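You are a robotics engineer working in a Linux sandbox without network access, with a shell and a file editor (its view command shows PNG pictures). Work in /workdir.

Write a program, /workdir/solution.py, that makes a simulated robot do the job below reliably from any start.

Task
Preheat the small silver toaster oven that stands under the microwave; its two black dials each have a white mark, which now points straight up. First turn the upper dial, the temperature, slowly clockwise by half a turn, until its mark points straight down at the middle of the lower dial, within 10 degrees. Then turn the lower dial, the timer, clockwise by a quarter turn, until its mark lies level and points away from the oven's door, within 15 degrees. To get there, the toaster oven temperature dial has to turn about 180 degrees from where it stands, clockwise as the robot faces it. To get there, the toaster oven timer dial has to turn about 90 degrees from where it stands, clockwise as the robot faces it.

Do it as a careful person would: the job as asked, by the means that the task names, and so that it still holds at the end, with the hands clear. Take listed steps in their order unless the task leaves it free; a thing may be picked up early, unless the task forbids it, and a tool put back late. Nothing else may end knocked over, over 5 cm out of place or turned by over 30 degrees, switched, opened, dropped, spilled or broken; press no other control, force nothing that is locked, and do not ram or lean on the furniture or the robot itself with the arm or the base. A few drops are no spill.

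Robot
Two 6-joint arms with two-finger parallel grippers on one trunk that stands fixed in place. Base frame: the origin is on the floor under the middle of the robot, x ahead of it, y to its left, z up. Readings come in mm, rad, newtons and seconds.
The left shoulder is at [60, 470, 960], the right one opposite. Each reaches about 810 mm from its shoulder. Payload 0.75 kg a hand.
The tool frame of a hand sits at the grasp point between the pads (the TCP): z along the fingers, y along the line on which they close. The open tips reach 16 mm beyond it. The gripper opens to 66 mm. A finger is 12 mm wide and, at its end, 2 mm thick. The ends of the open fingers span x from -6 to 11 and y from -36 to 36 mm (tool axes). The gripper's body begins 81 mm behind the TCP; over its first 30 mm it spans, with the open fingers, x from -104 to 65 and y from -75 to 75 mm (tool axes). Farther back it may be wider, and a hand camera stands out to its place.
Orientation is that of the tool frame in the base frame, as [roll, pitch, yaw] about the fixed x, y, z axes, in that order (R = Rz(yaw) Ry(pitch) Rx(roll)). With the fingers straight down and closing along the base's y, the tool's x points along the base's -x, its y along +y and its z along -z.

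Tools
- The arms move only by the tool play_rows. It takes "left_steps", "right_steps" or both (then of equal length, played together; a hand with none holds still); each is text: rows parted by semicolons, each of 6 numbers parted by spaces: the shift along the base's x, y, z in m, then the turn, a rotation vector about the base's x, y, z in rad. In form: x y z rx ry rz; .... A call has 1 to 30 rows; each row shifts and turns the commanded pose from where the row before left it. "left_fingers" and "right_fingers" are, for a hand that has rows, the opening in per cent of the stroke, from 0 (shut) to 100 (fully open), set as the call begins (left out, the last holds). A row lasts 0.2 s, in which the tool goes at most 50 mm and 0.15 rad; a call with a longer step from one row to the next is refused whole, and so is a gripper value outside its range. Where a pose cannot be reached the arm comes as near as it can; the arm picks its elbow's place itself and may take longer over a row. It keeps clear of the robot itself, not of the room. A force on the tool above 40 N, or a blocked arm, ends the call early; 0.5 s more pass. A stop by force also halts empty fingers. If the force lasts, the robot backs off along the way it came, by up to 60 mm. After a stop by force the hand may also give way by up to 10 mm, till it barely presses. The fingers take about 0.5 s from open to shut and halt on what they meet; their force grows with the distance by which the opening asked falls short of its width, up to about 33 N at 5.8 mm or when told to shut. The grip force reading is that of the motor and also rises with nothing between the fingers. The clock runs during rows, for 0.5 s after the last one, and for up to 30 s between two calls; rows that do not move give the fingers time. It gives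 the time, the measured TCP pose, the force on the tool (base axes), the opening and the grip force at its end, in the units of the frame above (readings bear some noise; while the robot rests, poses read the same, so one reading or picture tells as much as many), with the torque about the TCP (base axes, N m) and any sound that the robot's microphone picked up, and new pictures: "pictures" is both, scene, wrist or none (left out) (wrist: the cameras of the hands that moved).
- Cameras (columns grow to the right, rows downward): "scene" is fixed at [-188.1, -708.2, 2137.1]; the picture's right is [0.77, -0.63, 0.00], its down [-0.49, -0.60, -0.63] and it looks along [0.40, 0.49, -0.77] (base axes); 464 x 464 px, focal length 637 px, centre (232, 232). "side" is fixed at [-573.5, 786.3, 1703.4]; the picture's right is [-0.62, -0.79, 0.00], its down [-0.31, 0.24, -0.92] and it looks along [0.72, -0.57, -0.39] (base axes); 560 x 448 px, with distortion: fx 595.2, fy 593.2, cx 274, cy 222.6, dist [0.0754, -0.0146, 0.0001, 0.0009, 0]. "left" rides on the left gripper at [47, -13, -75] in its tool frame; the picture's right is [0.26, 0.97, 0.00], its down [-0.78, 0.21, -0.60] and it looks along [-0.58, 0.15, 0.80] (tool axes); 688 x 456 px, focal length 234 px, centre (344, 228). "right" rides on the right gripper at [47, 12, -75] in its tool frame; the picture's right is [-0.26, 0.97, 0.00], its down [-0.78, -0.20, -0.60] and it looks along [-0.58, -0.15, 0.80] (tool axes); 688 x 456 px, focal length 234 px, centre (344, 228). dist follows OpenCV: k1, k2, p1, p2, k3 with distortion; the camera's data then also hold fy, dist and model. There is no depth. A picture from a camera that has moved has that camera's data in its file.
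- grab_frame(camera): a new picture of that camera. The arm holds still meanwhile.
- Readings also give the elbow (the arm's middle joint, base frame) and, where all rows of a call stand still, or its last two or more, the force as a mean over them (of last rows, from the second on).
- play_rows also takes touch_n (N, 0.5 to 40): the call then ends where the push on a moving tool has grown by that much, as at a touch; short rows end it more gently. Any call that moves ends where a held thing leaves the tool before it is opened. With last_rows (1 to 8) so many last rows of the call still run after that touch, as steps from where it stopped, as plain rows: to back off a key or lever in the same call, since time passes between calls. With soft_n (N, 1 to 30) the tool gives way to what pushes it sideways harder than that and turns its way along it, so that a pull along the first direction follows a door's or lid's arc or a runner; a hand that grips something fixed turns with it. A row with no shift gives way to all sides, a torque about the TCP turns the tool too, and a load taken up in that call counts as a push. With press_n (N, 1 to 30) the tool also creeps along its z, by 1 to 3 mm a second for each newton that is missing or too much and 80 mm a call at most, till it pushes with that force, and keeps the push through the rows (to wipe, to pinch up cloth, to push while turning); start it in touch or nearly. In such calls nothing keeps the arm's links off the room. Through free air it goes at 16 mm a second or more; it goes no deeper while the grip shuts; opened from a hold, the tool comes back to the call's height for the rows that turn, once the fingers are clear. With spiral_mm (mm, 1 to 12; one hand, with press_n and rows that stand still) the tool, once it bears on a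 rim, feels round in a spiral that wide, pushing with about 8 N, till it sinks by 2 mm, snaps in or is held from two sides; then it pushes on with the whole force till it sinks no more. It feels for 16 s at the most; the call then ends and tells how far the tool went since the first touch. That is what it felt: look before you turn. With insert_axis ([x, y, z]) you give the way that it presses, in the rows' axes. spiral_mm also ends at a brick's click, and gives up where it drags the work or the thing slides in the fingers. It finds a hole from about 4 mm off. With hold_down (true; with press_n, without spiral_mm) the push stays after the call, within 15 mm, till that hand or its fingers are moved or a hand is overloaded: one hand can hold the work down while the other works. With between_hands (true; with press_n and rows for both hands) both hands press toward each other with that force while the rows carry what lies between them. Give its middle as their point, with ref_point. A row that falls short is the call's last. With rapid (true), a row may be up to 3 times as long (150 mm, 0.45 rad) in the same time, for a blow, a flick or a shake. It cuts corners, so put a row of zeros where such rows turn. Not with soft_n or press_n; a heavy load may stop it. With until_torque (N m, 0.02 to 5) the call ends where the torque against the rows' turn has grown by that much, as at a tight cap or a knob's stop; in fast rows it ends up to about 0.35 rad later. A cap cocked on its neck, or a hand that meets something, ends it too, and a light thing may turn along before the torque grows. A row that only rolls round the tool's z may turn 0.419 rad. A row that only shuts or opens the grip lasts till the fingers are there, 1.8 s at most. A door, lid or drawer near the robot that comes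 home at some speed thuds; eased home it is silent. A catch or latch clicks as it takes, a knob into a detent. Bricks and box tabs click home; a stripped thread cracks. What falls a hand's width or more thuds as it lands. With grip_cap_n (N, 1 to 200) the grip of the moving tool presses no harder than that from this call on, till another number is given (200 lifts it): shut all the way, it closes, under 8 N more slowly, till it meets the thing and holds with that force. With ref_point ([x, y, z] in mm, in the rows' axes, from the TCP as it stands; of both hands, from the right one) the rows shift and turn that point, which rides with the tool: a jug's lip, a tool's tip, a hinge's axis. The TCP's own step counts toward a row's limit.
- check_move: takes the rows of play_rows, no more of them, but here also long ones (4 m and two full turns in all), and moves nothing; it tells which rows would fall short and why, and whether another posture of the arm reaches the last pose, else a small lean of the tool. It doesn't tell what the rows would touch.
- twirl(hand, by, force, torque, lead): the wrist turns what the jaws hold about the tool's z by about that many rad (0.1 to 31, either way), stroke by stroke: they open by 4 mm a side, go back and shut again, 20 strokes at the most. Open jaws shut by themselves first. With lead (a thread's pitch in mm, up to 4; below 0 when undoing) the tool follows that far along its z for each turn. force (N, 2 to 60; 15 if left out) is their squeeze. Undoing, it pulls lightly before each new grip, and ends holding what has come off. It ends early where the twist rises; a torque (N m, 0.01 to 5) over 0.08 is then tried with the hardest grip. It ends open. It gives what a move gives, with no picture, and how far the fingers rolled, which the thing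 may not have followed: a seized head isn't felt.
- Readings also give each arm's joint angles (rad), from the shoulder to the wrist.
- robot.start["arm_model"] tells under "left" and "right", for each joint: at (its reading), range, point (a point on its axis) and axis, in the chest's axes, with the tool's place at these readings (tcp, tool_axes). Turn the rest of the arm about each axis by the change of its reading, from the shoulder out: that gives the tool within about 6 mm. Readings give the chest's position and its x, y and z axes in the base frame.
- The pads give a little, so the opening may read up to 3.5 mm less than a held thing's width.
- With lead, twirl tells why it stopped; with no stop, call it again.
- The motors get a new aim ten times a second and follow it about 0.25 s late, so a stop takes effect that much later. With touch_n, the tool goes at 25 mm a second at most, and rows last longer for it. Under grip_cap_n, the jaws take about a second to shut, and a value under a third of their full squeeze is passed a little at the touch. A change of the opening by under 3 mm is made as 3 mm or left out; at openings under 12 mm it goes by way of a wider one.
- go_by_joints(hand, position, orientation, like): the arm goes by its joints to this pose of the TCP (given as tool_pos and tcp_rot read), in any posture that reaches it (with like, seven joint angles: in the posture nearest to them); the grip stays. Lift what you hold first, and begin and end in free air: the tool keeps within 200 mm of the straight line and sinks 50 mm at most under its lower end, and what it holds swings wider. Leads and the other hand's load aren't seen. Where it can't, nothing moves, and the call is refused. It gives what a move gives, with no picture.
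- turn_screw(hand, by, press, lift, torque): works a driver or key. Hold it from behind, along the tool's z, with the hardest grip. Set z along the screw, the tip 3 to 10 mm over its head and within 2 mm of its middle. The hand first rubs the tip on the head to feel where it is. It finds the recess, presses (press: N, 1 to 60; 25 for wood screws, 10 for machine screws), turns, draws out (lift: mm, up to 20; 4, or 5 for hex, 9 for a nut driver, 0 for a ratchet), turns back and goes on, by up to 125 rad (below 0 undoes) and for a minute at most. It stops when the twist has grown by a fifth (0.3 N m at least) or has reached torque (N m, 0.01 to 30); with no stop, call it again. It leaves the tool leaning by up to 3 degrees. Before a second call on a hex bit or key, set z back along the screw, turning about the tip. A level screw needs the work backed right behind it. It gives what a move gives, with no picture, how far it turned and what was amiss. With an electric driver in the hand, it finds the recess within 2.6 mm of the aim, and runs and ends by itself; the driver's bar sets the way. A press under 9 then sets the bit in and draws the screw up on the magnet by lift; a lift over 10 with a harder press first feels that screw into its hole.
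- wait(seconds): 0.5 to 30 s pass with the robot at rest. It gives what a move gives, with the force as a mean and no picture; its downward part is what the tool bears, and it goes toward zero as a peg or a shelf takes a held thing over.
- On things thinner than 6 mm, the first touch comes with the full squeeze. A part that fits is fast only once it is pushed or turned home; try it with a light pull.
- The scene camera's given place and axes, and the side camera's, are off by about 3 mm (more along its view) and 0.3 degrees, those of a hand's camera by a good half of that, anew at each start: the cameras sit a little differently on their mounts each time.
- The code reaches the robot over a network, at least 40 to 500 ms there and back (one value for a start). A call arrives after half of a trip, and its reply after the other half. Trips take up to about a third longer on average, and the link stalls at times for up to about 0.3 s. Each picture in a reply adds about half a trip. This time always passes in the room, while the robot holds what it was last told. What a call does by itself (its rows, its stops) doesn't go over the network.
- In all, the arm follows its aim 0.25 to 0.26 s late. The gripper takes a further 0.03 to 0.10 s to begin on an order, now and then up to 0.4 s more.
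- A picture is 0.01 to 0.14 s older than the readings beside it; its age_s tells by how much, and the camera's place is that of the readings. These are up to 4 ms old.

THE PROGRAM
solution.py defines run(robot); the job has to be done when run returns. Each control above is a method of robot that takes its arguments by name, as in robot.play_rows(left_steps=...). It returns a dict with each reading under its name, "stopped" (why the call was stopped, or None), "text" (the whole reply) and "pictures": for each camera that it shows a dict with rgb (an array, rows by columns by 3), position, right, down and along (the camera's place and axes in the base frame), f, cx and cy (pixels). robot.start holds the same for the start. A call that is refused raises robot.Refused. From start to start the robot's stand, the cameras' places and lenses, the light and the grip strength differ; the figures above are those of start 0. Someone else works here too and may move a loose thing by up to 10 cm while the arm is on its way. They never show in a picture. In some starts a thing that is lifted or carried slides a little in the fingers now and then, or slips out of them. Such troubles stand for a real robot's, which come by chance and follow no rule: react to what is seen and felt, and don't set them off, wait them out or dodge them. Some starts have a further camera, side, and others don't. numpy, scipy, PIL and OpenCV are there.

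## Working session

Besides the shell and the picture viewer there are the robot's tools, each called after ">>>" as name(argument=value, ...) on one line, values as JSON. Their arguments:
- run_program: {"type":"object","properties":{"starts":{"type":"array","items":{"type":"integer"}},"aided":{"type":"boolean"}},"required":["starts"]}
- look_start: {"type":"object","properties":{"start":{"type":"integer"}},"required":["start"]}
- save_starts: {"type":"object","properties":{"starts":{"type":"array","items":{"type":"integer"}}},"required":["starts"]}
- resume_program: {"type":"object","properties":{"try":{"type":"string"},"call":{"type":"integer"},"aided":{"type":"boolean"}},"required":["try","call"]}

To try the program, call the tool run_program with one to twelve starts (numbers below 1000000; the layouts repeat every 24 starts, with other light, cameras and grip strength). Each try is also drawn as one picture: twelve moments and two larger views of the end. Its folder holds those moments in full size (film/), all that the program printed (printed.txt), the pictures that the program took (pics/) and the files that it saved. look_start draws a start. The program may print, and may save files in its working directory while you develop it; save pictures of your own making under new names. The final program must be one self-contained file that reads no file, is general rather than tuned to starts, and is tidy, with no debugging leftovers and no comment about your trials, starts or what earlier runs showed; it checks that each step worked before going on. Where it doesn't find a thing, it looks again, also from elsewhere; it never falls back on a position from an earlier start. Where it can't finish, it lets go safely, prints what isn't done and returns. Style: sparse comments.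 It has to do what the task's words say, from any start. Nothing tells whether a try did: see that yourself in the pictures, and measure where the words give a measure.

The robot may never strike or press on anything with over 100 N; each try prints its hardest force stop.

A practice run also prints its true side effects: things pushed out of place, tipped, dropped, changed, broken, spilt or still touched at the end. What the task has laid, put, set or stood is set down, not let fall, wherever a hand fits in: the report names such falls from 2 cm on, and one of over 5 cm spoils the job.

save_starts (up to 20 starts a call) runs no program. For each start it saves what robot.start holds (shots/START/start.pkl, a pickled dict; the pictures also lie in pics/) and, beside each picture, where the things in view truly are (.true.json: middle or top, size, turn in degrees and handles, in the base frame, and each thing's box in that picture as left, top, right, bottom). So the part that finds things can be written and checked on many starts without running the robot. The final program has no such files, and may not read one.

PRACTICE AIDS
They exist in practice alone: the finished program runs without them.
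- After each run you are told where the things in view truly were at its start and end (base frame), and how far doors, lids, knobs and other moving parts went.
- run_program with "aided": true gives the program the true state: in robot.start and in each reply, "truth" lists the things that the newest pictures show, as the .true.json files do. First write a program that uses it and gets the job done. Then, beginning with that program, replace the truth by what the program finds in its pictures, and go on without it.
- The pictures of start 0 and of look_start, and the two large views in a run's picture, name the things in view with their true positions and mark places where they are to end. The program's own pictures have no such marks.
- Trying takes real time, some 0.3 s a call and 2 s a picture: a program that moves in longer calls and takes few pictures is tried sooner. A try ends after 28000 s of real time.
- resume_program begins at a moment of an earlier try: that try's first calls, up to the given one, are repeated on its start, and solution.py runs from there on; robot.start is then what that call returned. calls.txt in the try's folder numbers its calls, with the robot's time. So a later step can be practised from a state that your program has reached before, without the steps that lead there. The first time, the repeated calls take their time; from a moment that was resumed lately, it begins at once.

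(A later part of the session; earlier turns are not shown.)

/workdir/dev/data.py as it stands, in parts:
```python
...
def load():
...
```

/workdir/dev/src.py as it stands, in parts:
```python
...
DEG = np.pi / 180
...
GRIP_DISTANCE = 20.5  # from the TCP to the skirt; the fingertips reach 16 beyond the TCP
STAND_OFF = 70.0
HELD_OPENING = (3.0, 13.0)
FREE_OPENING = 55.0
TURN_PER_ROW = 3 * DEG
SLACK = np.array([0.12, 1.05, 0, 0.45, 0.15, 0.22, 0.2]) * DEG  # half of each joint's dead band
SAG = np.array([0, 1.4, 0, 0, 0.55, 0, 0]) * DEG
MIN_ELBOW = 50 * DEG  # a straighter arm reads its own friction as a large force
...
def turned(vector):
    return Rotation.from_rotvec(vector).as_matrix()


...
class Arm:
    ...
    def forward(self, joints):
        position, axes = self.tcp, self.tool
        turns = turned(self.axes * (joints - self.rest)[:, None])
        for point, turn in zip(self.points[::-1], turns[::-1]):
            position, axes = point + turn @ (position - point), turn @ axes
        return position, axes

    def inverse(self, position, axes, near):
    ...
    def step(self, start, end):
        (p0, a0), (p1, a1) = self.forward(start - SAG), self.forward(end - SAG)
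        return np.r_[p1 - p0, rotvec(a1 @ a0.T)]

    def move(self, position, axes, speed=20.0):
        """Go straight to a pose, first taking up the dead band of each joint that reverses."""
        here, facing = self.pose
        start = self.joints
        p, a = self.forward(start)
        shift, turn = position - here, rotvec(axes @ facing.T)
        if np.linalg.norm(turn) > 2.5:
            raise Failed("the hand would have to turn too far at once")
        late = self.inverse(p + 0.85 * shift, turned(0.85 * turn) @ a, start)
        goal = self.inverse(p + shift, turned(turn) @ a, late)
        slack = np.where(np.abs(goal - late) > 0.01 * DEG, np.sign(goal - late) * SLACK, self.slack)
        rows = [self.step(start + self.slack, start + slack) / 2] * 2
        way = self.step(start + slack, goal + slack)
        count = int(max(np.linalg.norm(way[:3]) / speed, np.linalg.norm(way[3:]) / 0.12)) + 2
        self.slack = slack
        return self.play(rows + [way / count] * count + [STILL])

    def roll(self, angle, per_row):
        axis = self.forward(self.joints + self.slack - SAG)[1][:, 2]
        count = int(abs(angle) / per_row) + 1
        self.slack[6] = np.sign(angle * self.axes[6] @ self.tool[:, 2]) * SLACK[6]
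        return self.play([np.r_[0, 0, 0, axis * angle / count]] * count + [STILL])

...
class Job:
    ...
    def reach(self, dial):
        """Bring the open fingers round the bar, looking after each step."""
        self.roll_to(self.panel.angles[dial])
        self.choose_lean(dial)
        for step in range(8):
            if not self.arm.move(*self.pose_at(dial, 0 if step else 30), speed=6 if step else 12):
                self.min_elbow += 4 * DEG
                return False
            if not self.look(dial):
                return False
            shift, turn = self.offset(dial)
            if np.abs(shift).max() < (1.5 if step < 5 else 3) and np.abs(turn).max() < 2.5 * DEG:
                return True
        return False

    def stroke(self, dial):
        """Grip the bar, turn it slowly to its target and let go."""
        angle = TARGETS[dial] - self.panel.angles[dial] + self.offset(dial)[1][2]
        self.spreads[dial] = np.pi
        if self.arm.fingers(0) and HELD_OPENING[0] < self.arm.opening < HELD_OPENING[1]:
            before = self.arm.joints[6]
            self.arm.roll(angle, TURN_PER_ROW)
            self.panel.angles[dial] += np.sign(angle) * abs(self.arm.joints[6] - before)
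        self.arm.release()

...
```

View /workdir/runs/006_start6/film.png

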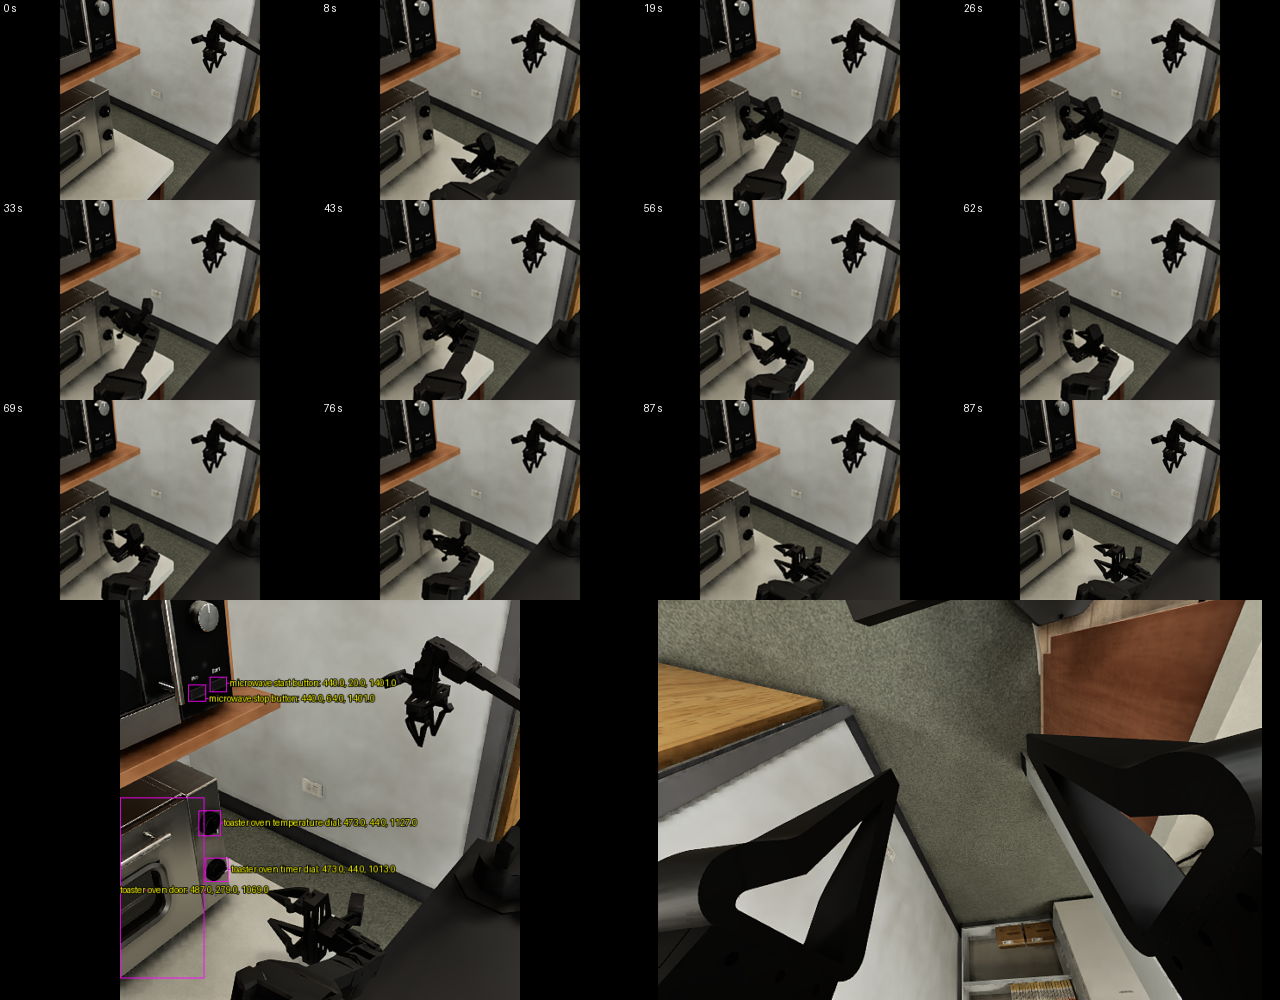

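```bash
cd /workdir && cat > dev/t6.py <<'EOF'
import pickle, sys, numpy as np, glob
sys.path.insert(0,'dev')
from src import *
np.set_printoptions(suppress=True, linewidth=200, precision=2, sign=' ')
for f in sys.argv[1:]:
    start, log, looks = pickle.load(open(f+'/log.pkl','rb'))
    class R: pass
    r=R(); r.start=start
    arm=Arm(r)
    p,a=arm.forward(arm.joints-SAG); q=arm.joints-SAG; prev=arm.joints
    print(f)
    for i,(n,kw,o) in enumerate(log):
        if n!='play_rows': continue
        rows=np.array([[float(v) for v in row.split()] for row in kw['left_steps'].split(';')])
        q0=q
        for row in rows:
            p=p+row[:3]*1000; a=turned(row[3:])@a
            if np.linalg.norm(row[3:])>0.05: q=arm.inverse(p,a,q)
        q=arm.inverse(p,a,q)
        arm.state=o
        J=[0,1,3,4,5,6]
        if len(rows)<=10 and 'left_fingers' not in kw: print(f'{i+1:3d} {len(rows):2d} cmd',((q-q0)/DEG)[J],'act',((arm.joints-prev)/DEG)[J],'lag',((q+SAG-arm.joints)/DEG)[J])
        prev=arm.joints
EOF
python3 dev/t6.py runs/006_start6 runs/006_start10 runs/006_start7
```

```text
runs/006_start6
  6  8 cmd [-5.5   1.55 -2.17 -3.   -4.07 -1.04] act [-5.56  0.92 -2.01 -3.21 -4.07 -0.8 ] lag [ 0.42  0.75 -0.51 -0.21  0.83 -0.23]
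  8 10 cmd [-3.26  3.07 -4.09  0.33 -3.   -0.36] act [-3.09  2.58 -3.27 -0.17 -3.09 -0.23] lag [ 0.25  1.24 -1.34  0.29  0.93 -0.36]
 10  5 cmd [-0.28 -0.07  1.16  0.01 -0.76 -1.36] act [-0.4   0.29  0.06  0.29 -0.8  -1.66] lag [ 0.37  0.88 -0.23  0.02  0.97 -0.06]
 12  5 cmd [-0.02 -2.54  0.42 -0.95 -0.21 -0.53] act [ 0.   -0.57  0.23 -0.8  -0.4  -0.69] lag [ 0.35 -1.09 -0.05 -0.12  1.16  0.1 ]
 14  5 cmd [ 0.53  2.47 -1.08  1.2   1.02  2.79] act [ 0.17  0.17 -0.29  0.8   0.57  2.69] lag [ 0.71  1.21 -0.84  0.27  1.61  0.2 ]
 21  8 cmd [ 8.21 -6.88  8.33  2.74  8.34  1.1 ] act [ 8.02 -5.79  8.31  2.86  7.73  0.97] lag [ 0.6  -1.59  0.34  0.8   0.31 -0.44]
 24 10 cmd [-1.5  13.39  6.09 -5.86  2.77 17.95] act [-1.38 11.52  6.07 -6.3   2.18 18.68] lag [ 0.42  1.1  -0.35  0.36  1.54 -0.18]
 26  7 cmd [-3.05  1.71 -5.38 -0.15 -3.95 -1.38] act [-3.09  1.78 -4.87 -0.23 -3.27 -1.49] lag [ 0.47  1.04 -0.86  0.45  0.85 -0.07]
 28 10 cmd [-3.59  1.66 -2.86 -1.73 -3.51  0.06] act [-3.38  1.89 -3.04 -1.49 -3.21  0.17] lag [ 0.25  0.81 -0.68  0.21  0.55 -0.18]
 30  5 cmd [-0.43 -2.37  1.76 -0.96 -0.41 -1.3 ] act [-0.74 -0.29  1.2  -1.26 -0.8  -1.2 ] lag [ 0.57 -1.28 -0.12  0.52  0.94 -0.28]
 32  5 cmd [ 0.55  0.01 -1.16  0.7   0.76  1.09] act [ 0.52 -0.11 -0.69  0.69  0.69  0.52] lag [ 0.6  -1.16 -0.6   0.52  1.01  0.29]
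 34  5 cmd [-0.42  2.22  1.25 -0.65 -0.52 -0.72] act [-0.11  0.11  0.57 -0.23 -0.52 -0.52] lag [ 0.29  0.95  0.08  0.1   1.    0.09]
 36  5 cmd [-0.01  0.11 -1.51  0.55  0.78  1.71] act [ 0.    0.23 -0.86  0.34  0.52  1.43] lag [ 0.28  0.83 -0.57  0.31  1.26  0.37]
 42  8 cmd [ 8.57 -6.21  9.17  4.69  7.41  1.68] act [ 8.37 -4.3   8.59  4.58  7.51  1.72] lag [ 0.44 -1.9   1.29 -0.22  0.57  0.51]
 44  8 cmd [ 8.53 -1.59  2.93  5.27  6.84 -0.5 ] act [ 8.42 -2.29  4.13  4.98  6.88 -0.23] lag [ 0.55 -1.2   0.09  0.07  0.54  0.24]
runs/006_start10
  6  8 cmd [-3.85  1.96 -5.89  0.58 -7.34 -1.8 ] act [-3.95  2.23 -6.07  0.74 -7.51 -2.06] lag [ 0.55  0.38  0.19 -0.54  0.93  1.13]
  8  9 cmd [-2.69  3.8  -7.05  1.11 -2.74 -3.53] act [-2.58  3.78 -7.33  1.95 -2.58 -4.13] lag [ 0.44  0.39  0.47 -1.38  0.76  1.72]
 10  5 cmd [-0.17 -0.04  0.03 -0.87 -0.44  0.76] act [-0.11  0.23 -0.57 -0.8  -0.52  0.52] lag [ 0.39  0.13  1.08 -1.45  0.84  1.96]
 12  5 cmd [ 0.05  0.05 -0.02  0.86  0.85  0.48] act [ 0.    0.    0.17  0.46  0.23  0.52] lag [ 0.44  0.18  0.89 -1.05  1.46  1.93]
 19  8 cmd [  6.87 -11.01  15.91  -3.83   6.56   7.33] act [ 6.53 -9.51 16.62 -3.67  6.65  7.22] lag [ 0.44 -2.45  1.29  0.29 -0.31  0.24]
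 24  8 cmd [ -4.16   6.33 -12.51   4.15   0.33  -7.18] act [ -4.01   6.3  -11.4    4.07   0.4   -6.99] lag [ 0.33  1.03 -0.82  0.4   1.45  0.02]
 26 10 cmd [-2.74  3.63 -7.36  0.37 -3.63 -2.6 ] act [-2.69  4.3  -8.37  0.92 -3.21 -3.21] lag [ 0.27  0.36  0.19 -0.14  1.03  0.63]
 28  5 cmd [-0.04 -3.36  2.97 -1.67 -0.58  0.83] act [-0.23 -0.86  2.06 -1.32 -0.86  0.17] lag [ 0.47 -2.14  1.1  -0.49  1.31  1.29]
 30  5 cmd [ 0.06 -0.34 -1.18  0.44  0.81  0.23] act [ 0.   -0.8   0.34 -0.17  0.57  1.09] lag [ 0.52 -1.68 -0.42  0.11  1.55  0.43]
 32  5 cmd [ 0.4   2.61 -0.6   0.33  0.03 -0.73] act [ 0.4   0.29 -0.92  0.57  0.17 -0.86] lag [ 0.52  0.64 -0.11 -0.13  1.4   0.56]
 34  5 cmd [-0.39  0.47 -0.07  0.   -0.51  1.07] act [-0.17  0.57 -0.4   0.23 -0.06  0.8 ] lag [ 0.3   0.54  0.22 -0.35  0.95  0.83]
 40  8 cmd [ 6.84 -9.76 14.64 -0.58  7.56  5.39] act [ 6.47 -7.85 14.5  -1.03  6.76  5.61] lag [ 0.48 -2.52  2.23 -1.13  0.46  1.77]
 42  9 cmd [10.88 -6.02 11.29  3.76 10.3   4.01] act [10.6  -6.65 11.8   2.98 10.08  4.18] lag [ 0.76 -1.89  1.72 -0.35  0.67  1.59]
runs/006_start7
  6  8 cmd [-4.98 -3.1   3.03 -3.29 -7.79  2.69] act [-4.98 -0.57  2.12 -2.69 -7.73  1.83] lag [ 0.3  -2.23  1.43 -1.14  0.57  1.59]
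  8  9 cmd [-2.68  6.12 -8.71  2.52 -2.89 -3.56] act [-2.58  3.72 -7.85  2.29 -3.09 -3.32] lag [ 0.2   0.17  0.57 -0.91  0.77  1.36]
 10  5 cmd [-0.13  0.45 -0.11 -0.03  0.67 -0.12] act [-0.23  0.17 -0.06 -0.11  0.11  0.11] lag [ 0.3   0.45  0.51 -0.82  1.32  1.12]
 12  5 cmd [ 0.04  0.33 -0.39  0.44  0.1  -1.08] act [ 0.    0.4  -0.11  0.52  0.11 -1.2 ] lag [ 0.34  0.38  0.23 -0.9   1.31  1.24]
 14  5 cmd [ 0.39  0.18 -0.71  0.35  0.13  0.63] act [ 0.23  0.   -0.4   0.4   0.17  0.57] lag [ 0.5   0.56 -0.08 -0.94  1.26  1.3 ]
 21  8 cmd [  6.61 -10.51  17.06  -4.91   6.99   7.85] act [ 6.59 -8.42 17.02 -4.58  7.22  7.73] lag [ 0.38 -2.41  0.92  0.96 -0.14 -0.69]
 24 10 cmd [-1.35  7.71 11.57 -9.97  1.94 15.5 ] act [ -1.2    5.67  11.17 -10.2    1.43  15.99] lag [ 0.38  0.65  0.7  -0.19  1.5   0.5 ]
 26  8 cmd [ -1.95   8.06 -15.85   5.05   0.38  -8.26] act [ -1.78   8.71 -15.76   4.81   0.92  -8.08] lag [ 0.21  0.01  0.61  0.04  0.97  0.32]
 28 10 cmd [-2.8   2.9  -6.43  1.3  -4.15 -3.54] act [-2.81  2.81 -6.25  1.38 -3.95 -3.5 ] lag [ 0.22  0.1   0.42 -0.04  0.77  0.27]
 34  8 cmd [ 6.95 -8.92 14.57 -0.39  8.57  6.81] act [ 6.7  -7.51 15.3  -0.92  8.14  7.1 ] lag [ 0.37 -2.27  1.74 -0.69  0.56  1.49]
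 36  9 cmd [10.78 -5.9  11.15  3.89 10.39  3.57] act [10.6  -5.9  11.17  3.44 10.49  3.9 ] lag [ 0.55 -2.26  1.72 -0.24  0.47  1.16]
```

```bash
cd /workdir && python3 - <<'EOF'
s=open('dev/src.py').read()
s=s.replace('''            if np.abs(shift).max() < (1.5 if step < 5 else 3) and np.abs(turn).max() < 2.5 * DEG:
''','''            if np.abs(shift / GRIP_ROOM).max() < (1 if step < 4 else 1.5) and np.abs(turn).max() < 2.5 * DEG:
''')
s=s.replace('''STAND_OFF = 70.0
''','''GRIP_ROOM = np.array([2.7, 2.0, 2.0])  # along the bar, across it and in depth
STAND_OFF = 70.0
''')
s=s.replace('''        rows = [self.step(start + self.slack, start + slack) / 2] * 2
''','''        rows = [self.step(start + self.slack, start + slack) / 3] * 3
''')
s=s.replace('''            self.arm.roll(angle, TURN_PER_ROW)
''','''            self.arm.roll(angle + np.sign(angle) * GRIP_PLAY, TURN_PER_ROW)
''')
s=s.replace('''TURN_PER_ROW = 3 * DEG
''','''TURN_PER_ROW = 3 * DEG
GRIP_PLAY = 1 * DEG
''')
open('dev/src.py','w').write(s)
EOF
cat dev/src.py dev/hook.py > solution.py
cat > dev/t7.py <<'EOF'
import pickle, glob, numpy as np, cv2, os
rows=[]
for d in sorted(glob.glob('shots/*'), key=lambda x:int(os.path.basename(x))):
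    s=pickle.load(open(d+'/start.pkl','rb'))
    im=np.asarray(s['pictures']['left']['rgb'],np.float32)
    g=im.mean(2)
    hp=g-cv2.GaussianBlur(g,(0,0),1.5)
    gx=np.hypot(cv2.Sobel(g,cv2.CV_32F,1,0),cv2.Sobel(g,cv2.CV_32F,0,1))/8
    gb=cv2.GaussianBlur(g,(0,0),2); gxb=np.hypot(cv2.Sobel(gb,cv2.CV_32F,1,0),cv2.Sobel(gb,cv2.CV_32F,0,1))/8
    m=gxb>np.percentile(gxb,99)
    sc=np.asarray(s['pictures']['scene']['rgb'],np.float32).mean()
    rows.append((int(os.path.basename(d)), g.mean(), sc, 1.48*np.median(np.abs(hp)), np.percentile(gx[m],90)/np.percentile(gxb[m],90), s['pictures']['left']['f']))
rows=np.array(rows)
for k,name in enumerate(['bright','scene','noise','sharp','f'],1):
    o=np.argsort(rows[:,k])
    print(name,'low',[(int(rows[i,0]),round(rows[i,k],2)) for i in o[:5]],'med',round(np.median(rows[:,k]),2),'high',[(int(rows[i,0]),round(rows[i,k],2)) for i in o[-5:]])
EOF
python3 dev/t7.py | sed 's/np.float64//g'
```

```text
bright low [(0, (68.38)), (25, (74.95)), (6, (78.48)), (28, (79.22)), (34, (79.82))] med 90.87 high [(3, (106.74)), (2, (108.51)), (24, (113.01)), (9, (114.62)), (22, (118.75))]
scene low [(17, (73.76)), (29, (75.61)), (8, (77.38)), (0, (79.07)), (14, (81.91))] med 96.57 high [(10, (119.01)), (30, (119.36)), (3, (119.57)), (24, (122.9)), (22, (123.72))]
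noise low [(24, (0.95)), (30, (0.97)), (33, (0.99)), (14, (1.05)), (27, (1.12))] med 1.66 high [(15, (2.64)), (21, (2.72)), (34, (2.73)), (29, (2.91)), (31, (2.96))]
sharp low [(14, (1.93)), (16, (2.03)), (25, (2.19)), (21, (2.19)), (1, (2.23))] med 2.62 high [(17, (2.92)), (2, (2.96)), (39, (3.07)), (12, (3.15)), (15, (3.16))]
f low [(0, (234.4)), (1, (234.4)), (2, (234.4)), (3, (234.4)), (4, (234.4))] med 234.4 high [(35, (234.4)), (36, (234.4)), (37, (234.4)), (38, (234.4)), (39, (234.4))]
```

>>> save_starts(starts=[40,41,42,43,44,45,46,47,48,49,50,51,52,53,54,55,56,57,58,59])

```text
shots/40: start.pkl, pics/000_scene.true.json, pics/000_right.true.json, pics/000_left.true.json, pics/000_side.true.json
shots/41: start.pkl, pics/000_scene.true.json, pics/000_right.true.json, pics/000_left.true.json, pics/000_side.true.json
shots/42: start.pkl, pics/000_scene.true.json, pics/000_right.true.json, pics/000_left.true.json, pics/000_side.true.json
shots/43: start.pkl, pics/000_scene.true.json, pics/000_right.true.json, pics/000_left.true.json, pics/000_side.true.json
shots/44: start.pkl, pics/000_scene.true.json, pics/000_right.true.json, pics/000_left.true.json, pics/000_side.true.json
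shots/45: start.pkl, pics/000_scene.true.json, pics/000_right.true.json, pics/000_left.true.json, pics/000_side.true.json
shots/46: start.pkl, pics/000_scene.true.json, pics/000_right.true.json, pics/000_left.true.json, pics/000_side.true.json
shots/47: start.pkl, pics/000_scene.true.json, pics/000_right.true.json, pics/000_left.true.json, pics/000_side.true.json
shots/48: start.pkl, pics/000_scene.true.json, pics/000_right.true.json, pics/000_left.true.json, pics/000_side.true.json
shots/49: start.pkl, pics/000_scene.true.json, pics/000_right.true.json, pics/000_left.true.json, pics/000_side.true.json
shots/50: start.pkl, pics/000_scene.true.json, pics/000_right.true.json, pics/000_left.true.json, pics/000_side.true.json
shots/51: start.pkl, pics/000_scene.true.json, pics/000_right.true.json, pics/000_left.true.json, pics/000_side.true.json
shots/52: start.pkl, pics/000_scene.true.json, pics/000_right.true.json, pics/000_left.true.json, pics/000_side.true.json
shots/53: start.pkl, pics/000_scene.true.json, pics/000_right.true.json, pics/000_left.true.json, pics/000_side.true.json
shots/54: start.pkl, pics/000_scene.true.json, pics/000_right.true.json, pics/000_left.true.json, pics/000_side.true.json
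shots/55: start.pkl, pics/000_scene.true.json, pics/000_right.true.json, pics/000_left.true.json, pics/000_side.true.json
shots/56: start.pkl, pics/000_scene.true.json, pics/000_right.true.json, pics/000_left.true.json, pics/000_side.true.json
shots/57: start.pkl, pics/000_scene.true.json, pics/000_right.true.json, pics/000_left.true.json, pics/000_side.true.json
shots/58: start.pkl, pics/000_scene.true.json, pics/000_right.true.json, pics/000_left.true.json, pics/000_side.true.json
shots/59: start.pkl, pics/000_scene.true.json, pics/000_right.true.json, pics/000_left.true.json, pics/000_side.true.json
```

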